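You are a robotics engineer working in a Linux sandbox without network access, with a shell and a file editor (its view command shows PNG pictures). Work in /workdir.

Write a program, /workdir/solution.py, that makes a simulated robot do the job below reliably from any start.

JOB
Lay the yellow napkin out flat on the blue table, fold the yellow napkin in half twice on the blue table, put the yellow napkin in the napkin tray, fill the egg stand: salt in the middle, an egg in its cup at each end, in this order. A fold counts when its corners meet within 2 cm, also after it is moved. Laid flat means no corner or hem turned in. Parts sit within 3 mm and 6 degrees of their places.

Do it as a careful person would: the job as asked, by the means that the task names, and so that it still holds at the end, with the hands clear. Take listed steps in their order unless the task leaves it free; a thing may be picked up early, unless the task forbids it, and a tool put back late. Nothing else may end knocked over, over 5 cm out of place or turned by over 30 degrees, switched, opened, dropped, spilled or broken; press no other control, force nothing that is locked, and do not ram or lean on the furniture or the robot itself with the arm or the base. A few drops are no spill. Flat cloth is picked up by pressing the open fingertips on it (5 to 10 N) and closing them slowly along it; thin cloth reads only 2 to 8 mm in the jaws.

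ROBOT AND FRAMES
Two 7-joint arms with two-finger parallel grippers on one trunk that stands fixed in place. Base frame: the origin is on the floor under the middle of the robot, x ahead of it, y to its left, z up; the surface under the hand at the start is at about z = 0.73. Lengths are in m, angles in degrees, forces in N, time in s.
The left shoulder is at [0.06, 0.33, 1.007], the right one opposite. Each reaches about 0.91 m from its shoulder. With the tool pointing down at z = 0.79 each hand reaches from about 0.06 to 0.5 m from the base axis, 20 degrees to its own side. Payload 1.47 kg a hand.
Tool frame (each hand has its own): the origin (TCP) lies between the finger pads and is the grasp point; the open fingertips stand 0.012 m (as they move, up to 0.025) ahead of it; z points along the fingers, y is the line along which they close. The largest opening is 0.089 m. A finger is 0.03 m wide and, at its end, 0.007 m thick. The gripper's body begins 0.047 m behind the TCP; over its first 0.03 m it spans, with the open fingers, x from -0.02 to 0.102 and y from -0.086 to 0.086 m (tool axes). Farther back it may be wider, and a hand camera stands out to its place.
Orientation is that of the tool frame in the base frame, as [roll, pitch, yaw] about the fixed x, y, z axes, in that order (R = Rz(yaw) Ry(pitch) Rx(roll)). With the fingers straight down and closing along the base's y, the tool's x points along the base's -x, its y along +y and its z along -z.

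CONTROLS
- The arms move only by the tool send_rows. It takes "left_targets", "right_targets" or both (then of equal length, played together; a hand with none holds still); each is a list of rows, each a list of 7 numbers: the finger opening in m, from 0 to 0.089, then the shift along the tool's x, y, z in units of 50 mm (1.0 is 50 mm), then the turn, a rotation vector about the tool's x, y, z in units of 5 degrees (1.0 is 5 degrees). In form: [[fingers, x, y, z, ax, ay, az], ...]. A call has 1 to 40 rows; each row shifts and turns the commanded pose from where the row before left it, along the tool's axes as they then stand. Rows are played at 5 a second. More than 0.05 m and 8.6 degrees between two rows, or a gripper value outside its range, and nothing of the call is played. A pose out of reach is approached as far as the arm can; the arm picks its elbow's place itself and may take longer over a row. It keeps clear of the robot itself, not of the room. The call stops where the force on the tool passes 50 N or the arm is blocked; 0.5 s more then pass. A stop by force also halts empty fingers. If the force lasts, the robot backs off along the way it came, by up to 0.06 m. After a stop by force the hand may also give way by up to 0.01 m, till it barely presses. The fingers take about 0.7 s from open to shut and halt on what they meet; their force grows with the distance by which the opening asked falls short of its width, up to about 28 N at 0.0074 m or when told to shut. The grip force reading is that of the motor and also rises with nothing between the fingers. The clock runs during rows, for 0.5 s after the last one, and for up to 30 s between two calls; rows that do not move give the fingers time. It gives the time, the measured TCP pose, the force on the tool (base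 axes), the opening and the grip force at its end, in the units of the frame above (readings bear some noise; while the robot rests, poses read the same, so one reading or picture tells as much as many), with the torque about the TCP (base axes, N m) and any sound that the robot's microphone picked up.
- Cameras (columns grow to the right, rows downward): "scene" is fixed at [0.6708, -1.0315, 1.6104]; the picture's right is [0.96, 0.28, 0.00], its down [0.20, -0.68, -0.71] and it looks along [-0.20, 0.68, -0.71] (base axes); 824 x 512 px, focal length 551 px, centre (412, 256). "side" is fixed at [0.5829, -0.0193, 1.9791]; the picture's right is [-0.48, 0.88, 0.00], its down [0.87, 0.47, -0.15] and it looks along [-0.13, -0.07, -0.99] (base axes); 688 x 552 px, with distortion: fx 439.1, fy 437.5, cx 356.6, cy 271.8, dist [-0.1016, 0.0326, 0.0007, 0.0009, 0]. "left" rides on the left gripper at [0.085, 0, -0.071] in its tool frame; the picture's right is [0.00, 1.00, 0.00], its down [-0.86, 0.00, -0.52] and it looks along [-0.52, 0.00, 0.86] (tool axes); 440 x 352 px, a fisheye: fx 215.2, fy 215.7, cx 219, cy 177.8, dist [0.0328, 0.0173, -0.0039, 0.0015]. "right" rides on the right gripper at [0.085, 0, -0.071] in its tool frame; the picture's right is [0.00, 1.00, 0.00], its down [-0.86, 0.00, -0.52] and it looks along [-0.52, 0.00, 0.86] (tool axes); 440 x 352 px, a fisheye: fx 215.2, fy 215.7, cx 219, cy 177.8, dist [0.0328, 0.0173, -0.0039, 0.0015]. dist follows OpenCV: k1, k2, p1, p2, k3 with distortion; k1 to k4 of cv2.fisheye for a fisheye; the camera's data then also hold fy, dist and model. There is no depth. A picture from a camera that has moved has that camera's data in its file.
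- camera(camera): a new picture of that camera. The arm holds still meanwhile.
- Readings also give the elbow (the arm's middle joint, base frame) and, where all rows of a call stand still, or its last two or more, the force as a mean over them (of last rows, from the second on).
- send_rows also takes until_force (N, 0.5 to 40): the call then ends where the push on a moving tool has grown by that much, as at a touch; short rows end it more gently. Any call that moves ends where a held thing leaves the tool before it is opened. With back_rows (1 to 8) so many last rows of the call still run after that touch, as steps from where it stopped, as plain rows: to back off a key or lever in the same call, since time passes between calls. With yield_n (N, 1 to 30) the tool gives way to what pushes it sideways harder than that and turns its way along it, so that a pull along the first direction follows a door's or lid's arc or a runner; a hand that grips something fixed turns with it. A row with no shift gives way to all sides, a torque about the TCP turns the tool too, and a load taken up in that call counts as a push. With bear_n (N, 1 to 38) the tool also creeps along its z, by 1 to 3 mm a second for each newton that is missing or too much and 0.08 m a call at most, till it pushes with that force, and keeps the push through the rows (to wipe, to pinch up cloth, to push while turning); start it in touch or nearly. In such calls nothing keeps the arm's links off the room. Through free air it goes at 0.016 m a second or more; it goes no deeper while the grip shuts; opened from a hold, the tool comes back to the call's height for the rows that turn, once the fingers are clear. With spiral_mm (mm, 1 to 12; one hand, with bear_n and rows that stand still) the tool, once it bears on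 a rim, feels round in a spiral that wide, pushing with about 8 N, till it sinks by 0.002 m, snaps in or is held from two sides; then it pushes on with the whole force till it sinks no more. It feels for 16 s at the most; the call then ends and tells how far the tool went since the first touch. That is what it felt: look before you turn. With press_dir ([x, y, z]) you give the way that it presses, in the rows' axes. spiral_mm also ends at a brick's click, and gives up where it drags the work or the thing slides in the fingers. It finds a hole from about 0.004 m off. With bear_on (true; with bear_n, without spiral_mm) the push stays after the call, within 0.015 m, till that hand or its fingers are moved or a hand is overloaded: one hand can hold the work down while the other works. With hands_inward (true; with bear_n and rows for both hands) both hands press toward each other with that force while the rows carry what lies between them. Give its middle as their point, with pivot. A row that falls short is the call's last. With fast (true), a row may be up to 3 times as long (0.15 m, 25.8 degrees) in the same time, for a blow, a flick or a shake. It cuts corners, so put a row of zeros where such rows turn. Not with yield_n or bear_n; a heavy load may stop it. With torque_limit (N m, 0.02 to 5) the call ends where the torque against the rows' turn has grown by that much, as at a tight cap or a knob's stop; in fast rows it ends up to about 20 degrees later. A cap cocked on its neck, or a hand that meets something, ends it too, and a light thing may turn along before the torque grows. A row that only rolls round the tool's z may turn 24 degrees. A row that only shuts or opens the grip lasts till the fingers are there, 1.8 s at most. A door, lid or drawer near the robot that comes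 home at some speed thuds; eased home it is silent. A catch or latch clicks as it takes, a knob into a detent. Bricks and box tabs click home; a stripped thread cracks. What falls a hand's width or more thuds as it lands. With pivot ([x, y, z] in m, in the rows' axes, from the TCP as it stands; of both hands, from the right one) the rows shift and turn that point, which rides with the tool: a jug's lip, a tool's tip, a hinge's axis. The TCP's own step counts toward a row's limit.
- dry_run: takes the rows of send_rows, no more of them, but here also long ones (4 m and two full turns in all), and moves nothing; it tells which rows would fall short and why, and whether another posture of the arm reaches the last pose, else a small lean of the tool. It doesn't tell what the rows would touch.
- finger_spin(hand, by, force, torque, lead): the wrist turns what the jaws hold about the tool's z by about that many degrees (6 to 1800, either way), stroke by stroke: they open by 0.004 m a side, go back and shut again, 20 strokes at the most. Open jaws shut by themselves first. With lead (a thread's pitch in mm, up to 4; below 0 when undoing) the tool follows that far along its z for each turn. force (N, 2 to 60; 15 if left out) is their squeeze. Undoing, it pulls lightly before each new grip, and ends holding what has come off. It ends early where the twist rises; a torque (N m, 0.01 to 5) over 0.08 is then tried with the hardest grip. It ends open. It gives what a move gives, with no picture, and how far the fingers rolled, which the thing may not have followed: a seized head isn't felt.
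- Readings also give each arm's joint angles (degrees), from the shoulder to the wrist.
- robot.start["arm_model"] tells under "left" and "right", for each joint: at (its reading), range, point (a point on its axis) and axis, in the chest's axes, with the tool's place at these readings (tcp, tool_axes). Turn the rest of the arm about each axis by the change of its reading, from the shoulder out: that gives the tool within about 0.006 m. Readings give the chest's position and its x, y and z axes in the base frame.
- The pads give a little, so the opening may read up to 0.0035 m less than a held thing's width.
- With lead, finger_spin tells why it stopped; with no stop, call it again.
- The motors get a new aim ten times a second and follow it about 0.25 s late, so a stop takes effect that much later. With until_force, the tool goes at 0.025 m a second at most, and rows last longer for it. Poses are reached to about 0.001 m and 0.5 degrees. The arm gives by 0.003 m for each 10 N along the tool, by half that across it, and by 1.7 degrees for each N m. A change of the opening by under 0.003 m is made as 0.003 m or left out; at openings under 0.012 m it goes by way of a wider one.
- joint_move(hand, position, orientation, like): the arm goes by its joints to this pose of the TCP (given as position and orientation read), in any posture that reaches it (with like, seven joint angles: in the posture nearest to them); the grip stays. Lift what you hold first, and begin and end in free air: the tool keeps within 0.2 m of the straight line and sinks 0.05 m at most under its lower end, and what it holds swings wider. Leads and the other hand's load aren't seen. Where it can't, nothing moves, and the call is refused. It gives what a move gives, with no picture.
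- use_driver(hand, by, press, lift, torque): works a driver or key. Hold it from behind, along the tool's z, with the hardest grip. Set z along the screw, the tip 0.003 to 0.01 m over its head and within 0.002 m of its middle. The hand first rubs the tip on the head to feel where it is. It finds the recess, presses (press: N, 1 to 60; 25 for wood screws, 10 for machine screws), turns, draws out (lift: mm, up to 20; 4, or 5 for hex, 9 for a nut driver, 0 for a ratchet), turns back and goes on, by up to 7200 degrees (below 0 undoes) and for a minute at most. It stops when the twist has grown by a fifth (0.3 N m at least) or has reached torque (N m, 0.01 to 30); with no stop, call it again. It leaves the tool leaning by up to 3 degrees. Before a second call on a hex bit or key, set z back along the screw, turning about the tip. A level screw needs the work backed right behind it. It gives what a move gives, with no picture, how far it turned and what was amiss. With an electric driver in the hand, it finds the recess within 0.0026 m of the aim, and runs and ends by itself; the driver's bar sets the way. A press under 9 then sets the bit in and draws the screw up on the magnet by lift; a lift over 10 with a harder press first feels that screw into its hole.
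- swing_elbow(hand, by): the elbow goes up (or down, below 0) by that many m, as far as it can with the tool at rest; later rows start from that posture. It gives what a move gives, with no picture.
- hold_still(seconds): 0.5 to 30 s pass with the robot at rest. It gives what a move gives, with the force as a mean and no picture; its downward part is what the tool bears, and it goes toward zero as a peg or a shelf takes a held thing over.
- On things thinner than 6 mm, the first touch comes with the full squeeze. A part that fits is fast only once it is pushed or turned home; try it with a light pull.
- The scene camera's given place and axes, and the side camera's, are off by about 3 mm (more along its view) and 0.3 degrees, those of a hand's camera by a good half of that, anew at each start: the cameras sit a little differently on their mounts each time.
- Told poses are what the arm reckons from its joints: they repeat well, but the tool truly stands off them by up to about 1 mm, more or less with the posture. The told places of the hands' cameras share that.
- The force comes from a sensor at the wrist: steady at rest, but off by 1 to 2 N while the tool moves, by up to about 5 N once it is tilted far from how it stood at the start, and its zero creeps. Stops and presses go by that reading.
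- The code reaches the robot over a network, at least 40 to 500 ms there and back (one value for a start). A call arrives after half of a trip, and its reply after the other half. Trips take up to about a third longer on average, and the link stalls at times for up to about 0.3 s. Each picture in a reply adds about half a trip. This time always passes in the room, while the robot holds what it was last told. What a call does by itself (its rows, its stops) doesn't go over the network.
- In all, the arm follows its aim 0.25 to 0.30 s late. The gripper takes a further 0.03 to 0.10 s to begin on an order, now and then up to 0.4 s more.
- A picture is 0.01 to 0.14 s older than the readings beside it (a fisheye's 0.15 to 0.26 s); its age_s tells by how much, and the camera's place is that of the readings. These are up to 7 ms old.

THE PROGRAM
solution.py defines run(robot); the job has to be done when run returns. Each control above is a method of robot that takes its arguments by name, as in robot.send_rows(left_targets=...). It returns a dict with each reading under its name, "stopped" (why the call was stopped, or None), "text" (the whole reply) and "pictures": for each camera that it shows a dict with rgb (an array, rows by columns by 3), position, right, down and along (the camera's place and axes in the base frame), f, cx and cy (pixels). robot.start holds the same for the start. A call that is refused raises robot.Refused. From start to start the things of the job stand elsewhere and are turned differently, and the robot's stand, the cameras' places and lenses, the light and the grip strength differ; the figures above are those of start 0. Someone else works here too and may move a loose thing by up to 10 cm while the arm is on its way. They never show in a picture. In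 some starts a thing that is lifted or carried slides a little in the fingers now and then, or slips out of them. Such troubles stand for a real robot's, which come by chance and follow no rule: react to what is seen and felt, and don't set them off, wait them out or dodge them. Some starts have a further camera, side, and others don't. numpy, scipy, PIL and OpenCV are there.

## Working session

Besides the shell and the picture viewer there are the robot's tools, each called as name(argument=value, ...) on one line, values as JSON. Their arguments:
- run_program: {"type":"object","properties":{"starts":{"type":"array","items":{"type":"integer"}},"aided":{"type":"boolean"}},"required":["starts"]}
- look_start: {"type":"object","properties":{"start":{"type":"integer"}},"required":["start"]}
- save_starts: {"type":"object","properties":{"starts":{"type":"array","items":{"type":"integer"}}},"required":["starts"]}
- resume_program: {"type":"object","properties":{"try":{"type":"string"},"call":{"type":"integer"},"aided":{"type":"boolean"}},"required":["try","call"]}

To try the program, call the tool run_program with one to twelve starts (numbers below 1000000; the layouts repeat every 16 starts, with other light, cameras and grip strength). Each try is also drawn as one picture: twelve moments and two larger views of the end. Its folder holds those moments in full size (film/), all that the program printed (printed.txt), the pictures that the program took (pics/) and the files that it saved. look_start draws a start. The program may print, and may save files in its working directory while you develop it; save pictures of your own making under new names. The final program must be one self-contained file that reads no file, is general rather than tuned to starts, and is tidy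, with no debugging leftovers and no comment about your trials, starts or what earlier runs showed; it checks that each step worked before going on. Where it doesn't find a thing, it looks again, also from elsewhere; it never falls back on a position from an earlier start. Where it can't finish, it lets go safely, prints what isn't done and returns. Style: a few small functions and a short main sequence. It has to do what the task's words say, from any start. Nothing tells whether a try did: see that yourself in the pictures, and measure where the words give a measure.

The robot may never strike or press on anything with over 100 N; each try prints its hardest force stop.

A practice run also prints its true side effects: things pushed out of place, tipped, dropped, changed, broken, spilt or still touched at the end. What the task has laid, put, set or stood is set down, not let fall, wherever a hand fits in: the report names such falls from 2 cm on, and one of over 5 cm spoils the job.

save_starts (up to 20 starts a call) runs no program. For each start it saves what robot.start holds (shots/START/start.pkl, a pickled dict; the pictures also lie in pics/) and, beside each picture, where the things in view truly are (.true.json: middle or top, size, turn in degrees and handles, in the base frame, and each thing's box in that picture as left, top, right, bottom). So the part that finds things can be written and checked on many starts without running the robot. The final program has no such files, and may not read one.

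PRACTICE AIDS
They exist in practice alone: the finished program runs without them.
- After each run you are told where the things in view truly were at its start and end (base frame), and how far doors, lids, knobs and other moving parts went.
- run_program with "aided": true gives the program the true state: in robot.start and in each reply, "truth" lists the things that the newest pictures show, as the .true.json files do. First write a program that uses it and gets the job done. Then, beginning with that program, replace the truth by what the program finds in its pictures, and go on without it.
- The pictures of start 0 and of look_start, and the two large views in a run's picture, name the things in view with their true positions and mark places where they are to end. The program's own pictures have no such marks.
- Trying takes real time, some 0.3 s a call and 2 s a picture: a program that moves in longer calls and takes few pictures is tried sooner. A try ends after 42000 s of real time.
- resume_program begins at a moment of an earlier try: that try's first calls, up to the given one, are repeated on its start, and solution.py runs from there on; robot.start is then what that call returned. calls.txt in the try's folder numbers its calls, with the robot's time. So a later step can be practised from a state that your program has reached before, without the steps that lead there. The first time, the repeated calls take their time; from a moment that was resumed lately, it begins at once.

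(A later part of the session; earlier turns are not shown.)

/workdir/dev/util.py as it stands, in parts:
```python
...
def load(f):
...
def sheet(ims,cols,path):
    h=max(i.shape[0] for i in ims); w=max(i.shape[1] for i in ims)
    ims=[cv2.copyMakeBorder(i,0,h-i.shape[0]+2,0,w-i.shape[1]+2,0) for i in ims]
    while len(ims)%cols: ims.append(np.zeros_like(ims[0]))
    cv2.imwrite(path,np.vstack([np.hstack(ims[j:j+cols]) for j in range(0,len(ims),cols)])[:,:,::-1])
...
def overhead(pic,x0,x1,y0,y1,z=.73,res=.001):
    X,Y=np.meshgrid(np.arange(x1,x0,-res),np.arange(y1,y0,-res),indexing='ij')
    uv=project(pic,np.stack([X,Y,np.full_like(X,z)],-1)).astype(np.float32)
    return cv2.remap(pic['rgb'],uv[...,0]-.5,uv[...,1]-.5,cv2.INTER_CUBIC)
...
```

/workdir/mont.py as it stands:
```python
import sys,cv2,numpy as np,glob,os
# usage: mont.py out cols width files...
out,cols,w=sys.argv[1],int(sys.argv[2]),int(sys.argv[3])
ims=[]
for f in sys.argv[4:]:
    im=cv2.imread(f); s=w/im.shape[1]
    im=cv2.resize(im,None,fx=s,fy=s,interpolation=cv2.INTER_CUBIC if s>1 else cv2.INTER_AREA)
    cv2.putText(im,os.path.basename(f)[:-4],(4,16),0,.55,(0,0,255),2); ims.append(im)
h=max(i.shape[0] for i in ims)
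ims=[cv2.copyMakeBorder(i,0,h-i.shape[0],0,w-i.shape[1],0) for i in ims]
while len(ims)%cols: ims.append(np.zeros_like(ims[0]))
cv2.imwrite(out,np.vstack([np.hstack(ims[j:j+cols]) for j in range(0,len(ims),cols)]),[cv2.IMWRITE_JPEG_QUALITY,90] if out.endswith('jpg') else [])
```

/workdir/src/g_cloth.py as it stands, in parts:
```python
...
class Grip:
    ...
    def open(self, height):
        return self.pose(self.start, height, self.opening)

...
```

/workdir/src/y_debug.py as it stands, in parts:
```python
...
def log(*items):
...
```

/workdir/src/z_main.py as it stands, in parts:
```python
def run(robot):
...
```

```bash
cd /workdir && cat dev/f1.py; python3 dev/f1.py runs/052_* 2>&1 | cut -c1-220; python3 dev/aim2.py runs/052_* 2>&1 | cut -c1-220;  python3 dev/tows.py runs/052_* 2>&1 | cut -c1-220
```

```text
"""fold 1 per corner: held corner before (vs vision), widths, landing vs tips; lower corner vs vision; result"""
import sys,re,ast,numpy as np
def own(l): return np.array(ast.literal_eval(re.search(r'own=(\[\[.*?\]\])',l).group(1)))*1000
def nums(l): return [float(x) for x in re.findall(r'-?\d+\.\d+(?:e-?\d+)?',l)][1:]
for d in sys.argv[1:]:
    L=open(d+'/log.txt').read().split('\n')
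    r=next((i for i,l in enumerate(L) if 'TRUTH released' in l),None)
    if r is None: continue
    last=lambda key,end: max(i for i in range(end) if key in L[i])
    b=last('TRUTH before',r); c0=last(' corners ',b); c1=last(' corners ',r); p=last(' pinch ',r); t=last(' tips ',r)
    if 'None' in L[c0]+L[c1]: continue
    v0=np.array(nums(L[c0])[:4]).reshape(2,2)*1000; v1=np.array(nums(L[c1])[:4]).reshape(2,2)*1000
    tips=np.array(nums(L[t])[:6]).reshape(2,3)*1000; w=np.array(nums(L[t])[6:8])*1000; pw=np.array(nums(L[p])[-4:])*1000
    B,R=own(L[b]),own(L[r]); held=[np.linalg.norm(B[:,:2]-v,axis=1).argmin() for v in v0]; rest=[k for k in range(4) if k not in held]
    for k,s in enumerate((1,-1)):
        def fr(q,v): 
            a=v[0]-v[1]; a=a/np.linalg.norm(a); return np.round([q[0]*a[1]-q[1]*a[0],s*(q[:2]@a)]).astype(int)
        low=min(rest,key=lambda j:np.linalg.norm(R[j,:2]-v1[k])); h=held[k]
        f=lambda a:'%4d%4d'%tuple(a)
        print(d[5:8],d[-2:],'LR'[k],'before',f(fr(B[h,:2]-v0[k],v0)),'z%3d'%(B[h,2]-730),'w %4.1f %4.1f %4.1f'%(pw[k],pw[2+k],w[k]),'| held-tips',f(fr(R[h,:2]-tips[k,:2],v1)),'z%3d'%(R[h,2]-730),'| low zb%3d'%(B[low,2]-730),f(fr(R[low,:2]-v1[k],v1)),'z%3d'%(R[low,2]-730),'| gap',f(fr(R[h]-R[low],v1)),'%3d'%np.linalg.norm(R[h]-R[low]))
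052 00 L before    6   4 z  1 w  2.0  2.0  2.0 | held-tips  -15  21 z  1 | low zb  6    0  -3 z  1 | gap    4   6   7
052 00 R before    2  -9 z  1 w  2.8  2.5  2.5 | held-tips  -21   6 z  2 | low zb  6   -2   4 z  1 | gap    1 -15  15
052 01 L before   -1   8 z  1 w  7.3  2.1  2.1 | held-tips  -18  22 z  8 | low zb  1    3  -8 z  8 | gap   -2  11  11
052 01 R before   -2   0 z  2 w  8.8  9.1  8.8 | held-tips  -23  13 z  4 | low zb  9   -2   3 z  1 | gap   -1  -9   9
052 03 L before    2   3 z  8 w  1.6  1.6  1.6 | held-tips  -21  13 z 18 | low zb  3    3   1 z  9 | gap   -5  -3  10
052 03 R before    2   0 z  1 w  3.5  1.9  1.9 | held-tips  -16  15 z  2 | low zb  3   -6   1 z  1 | gap    8  -2   8
052 06 L before    3   1 z  5 w  1.9  1.9  1.9 | held-tips  -27  12 z 13 | low zb  3    7 -10 z  8 | gap  -15  -2  15
052 06 R before   23 -16 z 13 w  1.9  1.9  1.9 | held-tips   -5  11 z 16 | low zb 12   -9   2 z  1 | gap   23 -15  31
052 08 L before    1   6 z  1 w  1.9  1.9  1.9 | held-tips  -21  19 z  5 | low zb 20   -4  -3 z  1 | gap    3   4   6
052 08 R before    2  -8 z  1 w  8.4  8.4  8.7 | held-tips  -18   8 z  2 | low zb 11   -1  -1 z  1 | gap    2 -10  10
052 09 L before    0   1 z  1 w  4.8  2.0  2.0 | held-tips  -13  17 z  7 | low zb 10   -6  -3 z  1 | gap   12   7  15
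052 09 R before    0  -1 z  1 w  2.0  2.0  2.0 | held-tips  -16   9 z  7 | low zb 13   -6   5 z  1 | gap    9  -8  13
052 10 L before   -1   2 z  1 w  2.0  2.0  2.0 | held-tips  -18  20 z  4 | low zb 10   -4  -2 z  1 | gap    5   7   9
052 10 R before   10  -9 z 10 w  2.0  2.0  2.0 | held-tips  -17   4 z 15 | low zb  6   -5   0 z  1 | gap    6 -12  19
052 11 L before    1   1 z  3 w  1.7  1.7  1.7 | held-tips   -9  11 z  1 | low zb 12    0  -1 z  1 | gap   10   3  10
052 11 R before    1   0 z  1 w  6.1  2.1  2.1 | held-tips  -16  10 z  3 | low zb  1   -9   3 z  8 | gap   12  -3  13
052 96 L before    5   0 z  1 w  1.6  1.6  1.6 | held-tips  -17  11 z  6 | low zb  1   -3   3 z 11 | gap    5 -13  14
052 96 R before    0   0 z  1 w  2.0  2.0  2.0 | held-tips   -1  14 z  3 | low zb 12   -4   0 z  1 | gap   22  -7  23
052 98 L before    0   3 z  1 w  2.1  2.1  2.1 | held-tips  -14  14 z  2 | low zb  1   -1   1 z  1 | gap    6  -2   6
052 98 R before   -2  -4 z  1 w  2.3  2.3  2.3 | held-tips  -12  14 z  6 | low zb  1   -5   2 z 11 | gap   11  -3  12
052 99 L before    0  -3 z  2 w  4.6  1.9  1.9 | held-tips  -17  12 z 10 | low zb 18   -2  -8 z  7 | gap    4   6   7
052 99 R before   -2  -1 z  1 w  1.9  1.9  1.9 | held-tips  -15  15 z  4 | low zb  9   -8   2 z  3 | gap   12  -1  12
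052_100 pre [[-3,45],[10,42]] top-tip [[-3,46],[20,38]] z [5,6] low-seen [[7,3],[7,0]] [5,5] top-low [7,7] 24 24 
052_101 pre [[-2,46],[-1,45]] top-tip [[3,51],[-4,43]] z [15,7] low-seen [[11,1],[8,-5]] [8,3] top-low [-5,14] 24 19 
052_103 pre [[-7,43],[-3,51]] top-tip [[1,51],[-1,53]] z [2,1] low-seen [[10,3],[3,-6]] [1,1] top-low [-2,19] 25 23 
052_108 pre [[5,40],[2,45]] top-tip [[16,52],[5,52]] z [3,1] low-seen [[17,2],[14,-3]] [5,3] top-low [1,19] 22 17 
052_109 pre [[4,35],[4,43]] top-tip [[3,42],[-4,46]] z [7,1] low-seen [[5,1],[7,0]] [2,4] top-low [1,10] 14 12 
052_110 pre [[3,47],[-3,40]] top-tip [[-6,47],[10,39]] z [1,14] low-seen [[3,2],[2,-6]] [1,3] top-low [6,11] 21 20 
052_111 pre [[6,54],[4,38]] top-tip [[-1,49],[0,39]] z [7,8] low-seen [[6,1],[6,-3]] [1,1] top-low [-1,10] 18 14 
052_96 pre [[-6,50],[-1,28]] top-tip [[3,53],[8,31]] z [1,6] low-seen [[4,3],[7,-10]] [1,2] top-low [6,11] 29 25 
052_98 pre [[-6,48],[2,37]] top-tip [[0,50],[3,27]] z [7,5] low-seen [[7,-1],[-1,-6]] [1,1] top-low [5,8] 24 22 
052_99 pre [[-8,42],[-9,47]] top-tip [[-3,47],[-4,51]] z [8,6] low-seen [[9,9],[11,4]] [4,4] top-low [-9,8] 17 15 
== 052_start100
released  24 top-low [6 6] top pair [-23   8] low pair [0 3] z [0 1] [0 0] turn None
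lifted    25 top-low [7 7] top pair [-23   8] low pair [0 3] z [0 3] [1 1] turn 35
stowed    24 top-low [6 4] top pair [-22   9] low pair [-1  3] z [1 2] [0 0] turn 35
== 052_start101
released  24 top-low [-5 14] top pair [-7 -8] low pair [3 6] z [ 4 12] [5 0] turn None
lifted    24 top-low [-5 14] top pair [-7 -9] low pair [3 6] z [ 3 10] [4 0] turn 19
stowed    19 top-low [-4 10] top pair [-4 -5] low pair [3 6] z [ 4 12] [3 0] turn 19
== 052_start103
released  25 top-low [-2 20] top pair [-2  2] low pair [7 9] z [0 1] [0 0] turn None
lifted    26 top-low [-3 20] top pair [-1  3] low pair [5 9] z [0 1] [0 0] turn 0
stowed    23 top-low [-1 15] top pair [-1  4] low pair [ 7 13] z [0 1] [0 0] turn 0
== 052_start108
released  22 top-low [ 1 18] top pair [-11   0] low pair [3 5] z [0 2] [4 2] turn None
lifted    24 top-low [-1 20] top pair [-12  -2] low pair [3 5] z [0 2] [4 2] turn 10
stowed    17 top-low [ 1 13] top pair [-9  0] low pair [2 7] z [0 2] [3 1] turn 10
== 052_start109
released  14 top-low [ 0 10] top pair [-7  5] low pair [-2  1] z [0 6] [1 3] turn None
lifted    14 top-low [-2 11] top pair [-9  3] low pair [-1 -1] z [0 5] [1 2] turn 6
stowed    12 top-low [-4  7] top pair [-9  2] low pair [-2  0] z [0 5] [1 2] turn 6
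== 052_start110
released  21 top-low [ 6 11] top pair [-15   8] low pair [1 8] z [ 0 13] [0 2] turn None
lifted    21 top-low [ 5 12] top pair [-16   6] low pair [1 8] z [ 0 13] [0 2] turn -40
stowed    20 top-low [ 5 11] top pair [-15   6] low pair [2 7] z [ 0 12] [0 3] turn -40
== 052_start111
released  18 top-low [ 0 10] top pair [  1 -10] low pair [0 4] z [7 6] [0 0] turn None
lifted    19 top-low [-1 11] top pair [  1 -10] low pair [-1  4] z [6 6] [0 1] turn 0
stowed    14 top-low [0 7] top pair [ 0 -7] low pair [2 5] z [4 6] [0 0] turn 0
== 052_start96
released  29 top-low [ 6 12] top pair [-5 22] low pair [-3 13] z [0 5] [0 1] turn None
lifted    29 top-low [ 3 12] top pair [-10  22] low pair [-5 12] z [0 4] [0 0] turn -8
stowed    25 top-low [6 4] top pair [-9 23] low pair [-2  5] z [0 4] [0 0] turn -8
== 052_start98
released  24 top-low [5 8] top pair [-3 23] low pair [7 5] z [6 4] [0 0] turn None
lifted    25 top-low [5 9] top pair [-3 24] low pair [8 5] z [4 4] [0 0] turn 12
stowed    22 top-low [5 4] top pair [-3 20] low pair [8 8] z [9 4] [1 0] turn 12
== 052_start99
released  17 top-low [-8  8] top pair [-1  4] low pair [-2  5] z [2 4] [0 0] turn None
lifted    17 top-low [-10   8] top pair [-2  4] low pair [-3  4] z [1 4] [0 0] turn 19
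stowed    15 top-low [-8  6] top pair [1 2] low pair [-2  6] z [8 9] [0 0] turn 19
```

```bash
cd /workdir && cat dev/util.py dev/half.py; python3 - <<'E'
import re,glob
out=[]
for s in (100,108,110,101):
    L=open(f'runs/052_start{s}/log.txt').read().split('\n')
    r=next(i for i,l in enumerate(L) if 'TRUTH released' in l)
    v=max(i for i in range(r) if ' view ' in L[i]); n=int(L[v].split()[2])
    v2=min(i for i in range(r,len(L)) if ' view ' in L[i]); n2=int(L[v2].split()[2])
    out+=[f'runs/052_start{s}/nap_{n:02d}.png',f'runs/052_start{s}/nap_{n2:02d}.png']
import subprocess
subprocess.run(['python3','mont.py','v/m.jpg','4','480']+out[0::2]+out[1::2])
E
```

```text
import json,cv2,numpy as np,glob,pickle
def load(f):
    d=json.load(open(f[:-4]+'.json'))
    d={k:(np.array(v) if isinstance(v,list) else v) for k,v in d.items()}
    d['rgb']=cv2.imread(f)[:,:,::-1].copy()
    if f.endswith(('left.png','right.png')):
        import os,sys; sys.path.insert(0,'/workdir'); import solution
        first=sorted(glob.glob(os.path.dirname(f)+'/*_'+f.split('_')[-1]))[:2][-1]
        d['hue']=solution.table_hue(dict(rgb=cv2.imread(first)[:,:,::-1]))
    return d
def truth(i):
    out={}
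    for f in glob.glob(f'/workdir/shots/{i}/pics/*.true.json'):
        for o in json.load(open(f))['things']:
            out[(o['name'],tuple(o.get('centre',o.get('top'))))]=o
    return list(out.values())
def sheet(ims,cols,path):
    h=max(i.shape[0] for i in ims); w=max(i.shape[1] for i in ims)
    ims=[cv2.copyMakeBorder(i,0,h-i.shape[0]+2,0,w-i.shape[1]+2,0) for i in ims]
    while len(ims)%cols: ims.append(np.zeros_like(ims[0]))
    cv2.imwrite(path,np.vstack([np.hstack(ims[j:j+cols]) for j in range(0,len(ims),cols)])[:,:,::-1])
def project(pic,pts):
    v=np.asarray(pts,float)-pic['position']
    x,y,z=v@pic['right'],v@pic['down'],v@pic['along']
    r=np.maximum(np.hypot(x,y),1e-9)
    k=pic.get('dist',[0]*5)
    if pic.get('model')=='fisheye':
        t=np.arctan2(r,z); s=t*np.polyval([k[3],k[2],k[1],k[0],1],t*t)/r
    else:
        z=np.maximum(z,1e-6); s=np.polyval([k[1],k[0],1],(r/z)**2)/z
    return np.stack([pic['cx']+pic['f']*s*x,pic['cy']+pic.get('fy',pic['f'])*s*y],-1)
def overhead(pic,x0,x1,y0,y1,z=.73,res=.001):
    X,Y=np.meshgrid(np.arange(x1,x0,-res),np.arange(y1,y0,-res),indexing='ij')
    uv=project(pic,np.stack([X,Y,np.full_like(X,z)],-1)).astype(np.float32)
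    return cv2.remap(pic['rgb'],uv[...,0]-.5,uv[...,1]-.5,cv2.INTER_CUBIC)
def centre(i):
    T=truth(i)
    for o in T:
        if o['name']=='blue table': return o['top'][0],o['top'][1]
    o=[o for o in T if o['name']=='egg stand'][0]['centre']; return o[0]-.014,o[1]-.335
"""close crops of both corner pairs after fold 1"""
import sys; sys.path[:0]=['/workdir','/workdir/dev']
from util import *; import re,ast
ims=[]
for d in sys.argv[1:]:
    L=open(d+'/log.txt').read().split('\n')
    r=next((i for i,l in enumerate(L) if 'TRUTH released' in l),None)
    if r is None: continue
    v=next(l for l in L[r:] if ' view ' in l); n=int(v.split()[2]); own=np.array(ast.literal_eval(re.search(r'own=(\[\[.*?\]\])',v).group(1)))
    im=cv2.imread(d+'/nap_%02d.png'%n)[:,:,::-1]; own=own[np.argsort(-own[:,1])]
    g=np.argwhere((im==(0,255,0)).all(-1)); mid=g[:,1].mean()
    for pair,s,pts in ((own[:2],'L',g[g[:,1]<mid]),(own[2:],'R',g[g[:,1]>mid])):
        gap=1000*np.linalg.norm(pair[0]-pair[1])
        if gap<14: continue
        c=pts.mean(0).astype(int)+60; p=cv2.copyMakeBorder(im,60,60,60,60,0)
        crop=cv2.resize(p[c[0]-70:c[0]+20,c[1]-45:c[1]+45],None,fx=2.2,fy=2.2,interpolation=cv2.INTER_CUBIC)
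        cv2.putText(crop,'%s%s %d'%(d[-2:],s,gap),(3,15),0,.6,(0,0,0),2); ims.append(crop)
sheet(ims,8,'v/m.png')
```

View /workdir/v/m.jpg

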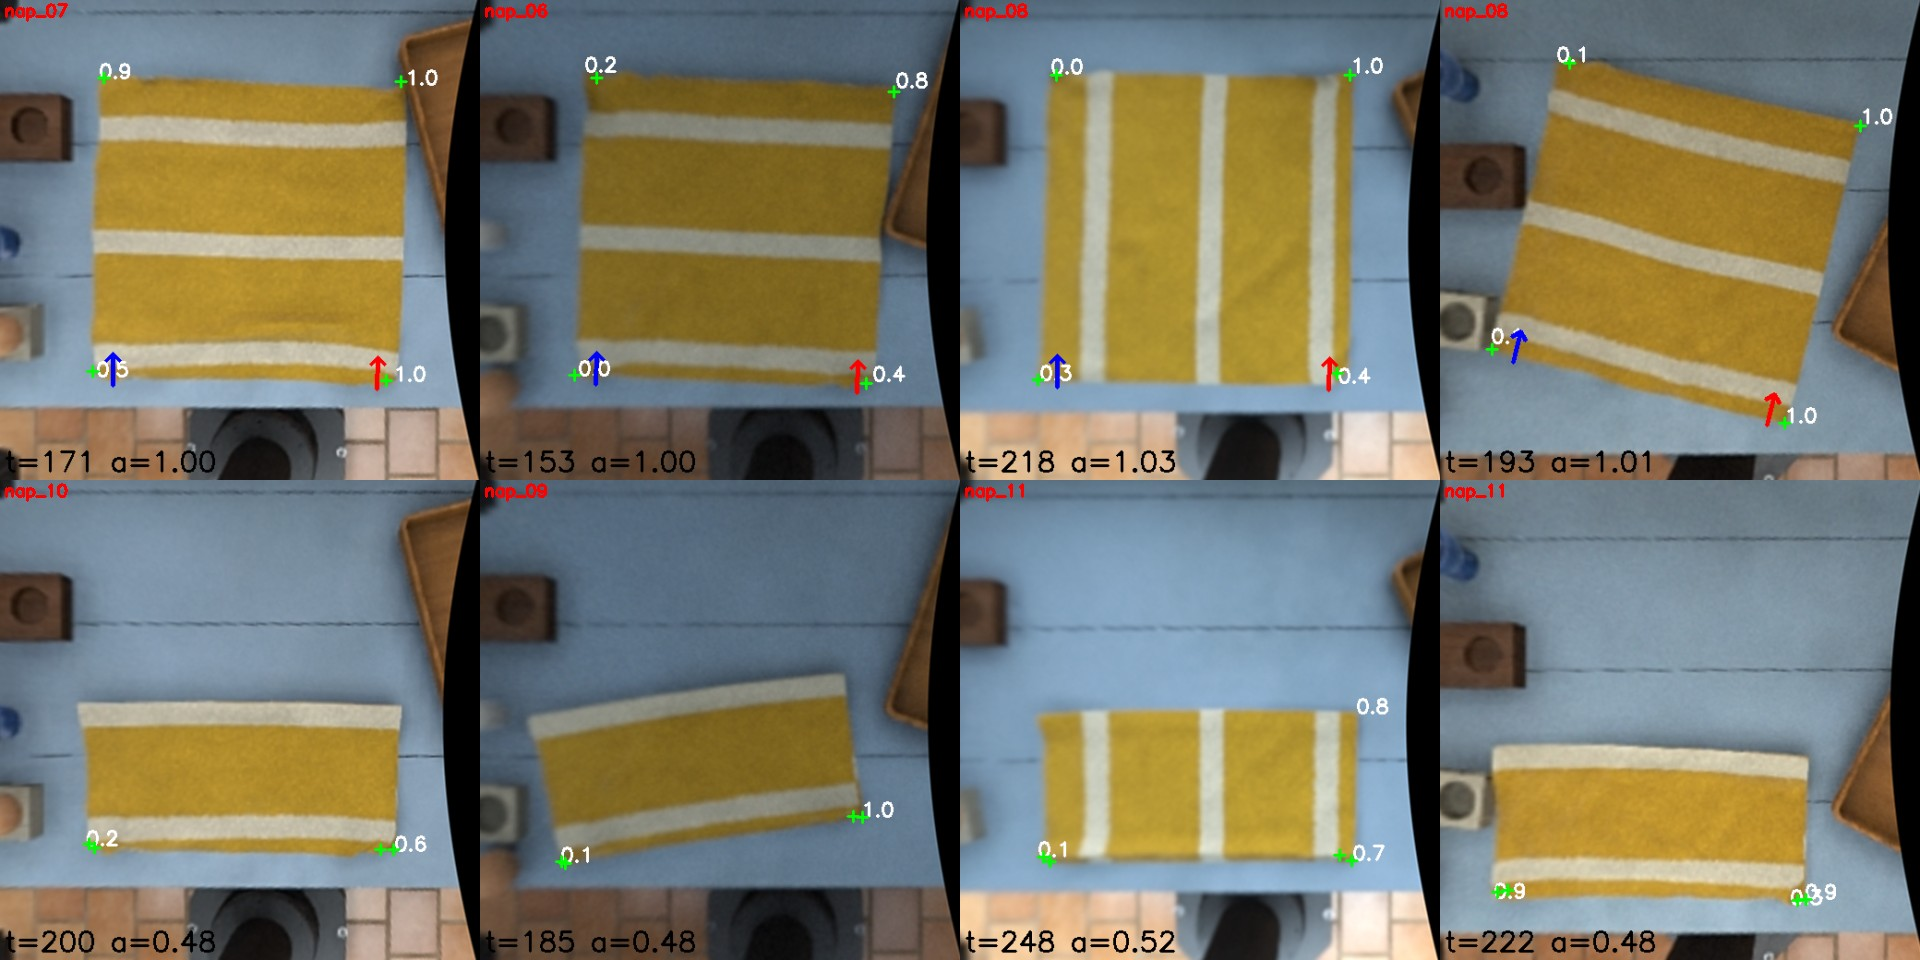

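```bash
cd /workdir && ls runs/052_start100/pics | wc -l; ls runs/052_start100/pics | sed -n 20,30p; cat $(ls runs/052_start100/pics/*left.json | sed -n 8p) | head -c 700; echo; grep -n 'corners' runs/052_start100/log.txt | grep -v own | cut -c1-150; awk '$2>170 && $2<178' runs/052_start100/calls.txt
```

```text
172
013_left.png
015_left.json
015_left.png
026_left.json
026_left.png
029_left.json
029_left.png
031_left.json
031_left.png
042_left.json
042_left.png
{"position": [0.4851, 0.1182, 1.1288], "right": [0.0024, 1.0, 0.0005], "down": [0.8586, -0.0022, 0.5126], "along": [0.5126, -0.0008, -0.8586], "f": 215.2, "cx": 219.0, "cy": 177.8, "fy": 215.7, "dist": [0.0328, 0.0173, -0.0039, 0.0015], "model": "fisheye", "age_s": 0.192}
54: 173.4 corners [0.4472, 0.0476] [0.4417, -0.2748] expected [[0.4463, 0.0556], [0.4427, -0.2798]]
62: 191.9 corners [0.4585, 0.0528] [0.4575, -0.2713] expected [[0.4475, 0.0553], [0.4475, -0.2693]]
93: 255.1 corners [0.4715, -0.053] [0.4675, -0.217] expected [[0.4485, -0.041], [0.4485, -0.177]]
88 171.1 s send_rows
89 171.1 s camera
90 171.4 s camera
91 171.6 s dry_run
92 173.4 s send_rows
93 173.5 s camera
94 173.6 s camera
95 173.7 s camera
96 174.9 s send_rows
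97 176.7 s send_rows
```

```bash
cd /workdir && cat > dev/zoom1.py <<'E'
"""hand-camera close-ups of the near corners just before fold 1's pinch, with the true corners"""
import sys; sys.path[:0]=['/workdir','/workdir/dev']
from util import *; import re,ast
ims=[]
for d in sys.argv[1:]:
    L=open(d+'/log.txt').read().split('\n')
    r=next(i for i,l in enumerate(L) if 'TRUTH released' in l)
    b=max(i for i in range(r) if 'TRUTH before' in L[i])
    own=np.array(ast.literal_eval(re.search(r'own=(\[\[.*?\]\])',L[b]).group(1)))
    near=own[np.argsort(own[:,0])[:2]]; near=near[np.argsort(-near[:,1])]
    for h,c in zip(('left','right'),near):
        cand=[]
        for f in sorted(glob.glob(f'{d}/pics/*_{h}.json')):
            p=np.array(json.load(open(f))['position'])
            if abs(p[2]-0.947)<0.012: cand.append((np.linalg.norm(p[:2]-c[:2]-(0.01,0.07*(1 if h=='left' else -1))),f))
        pic=load(min(cand)[1][:-4]+'png')
        im=overhead(pic,c[0]-.025,c[0]+.075,c[1]-.05,c[1]+.05,c[2],0.00025)
        cv2.circle(im,(200,300),4,(0,255,0),-1); cv2.putText(im,d[-3:]+h[0],(3,25),0,.9,(0,0,0),2); ims.append(im)
sheet(ims,4,'v/m.png')
E
python3 dev/zoom1.py runs/052_start100 runs/052_start108 runs/052_start110 runs/052_start101
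```

```text
(no output)
```

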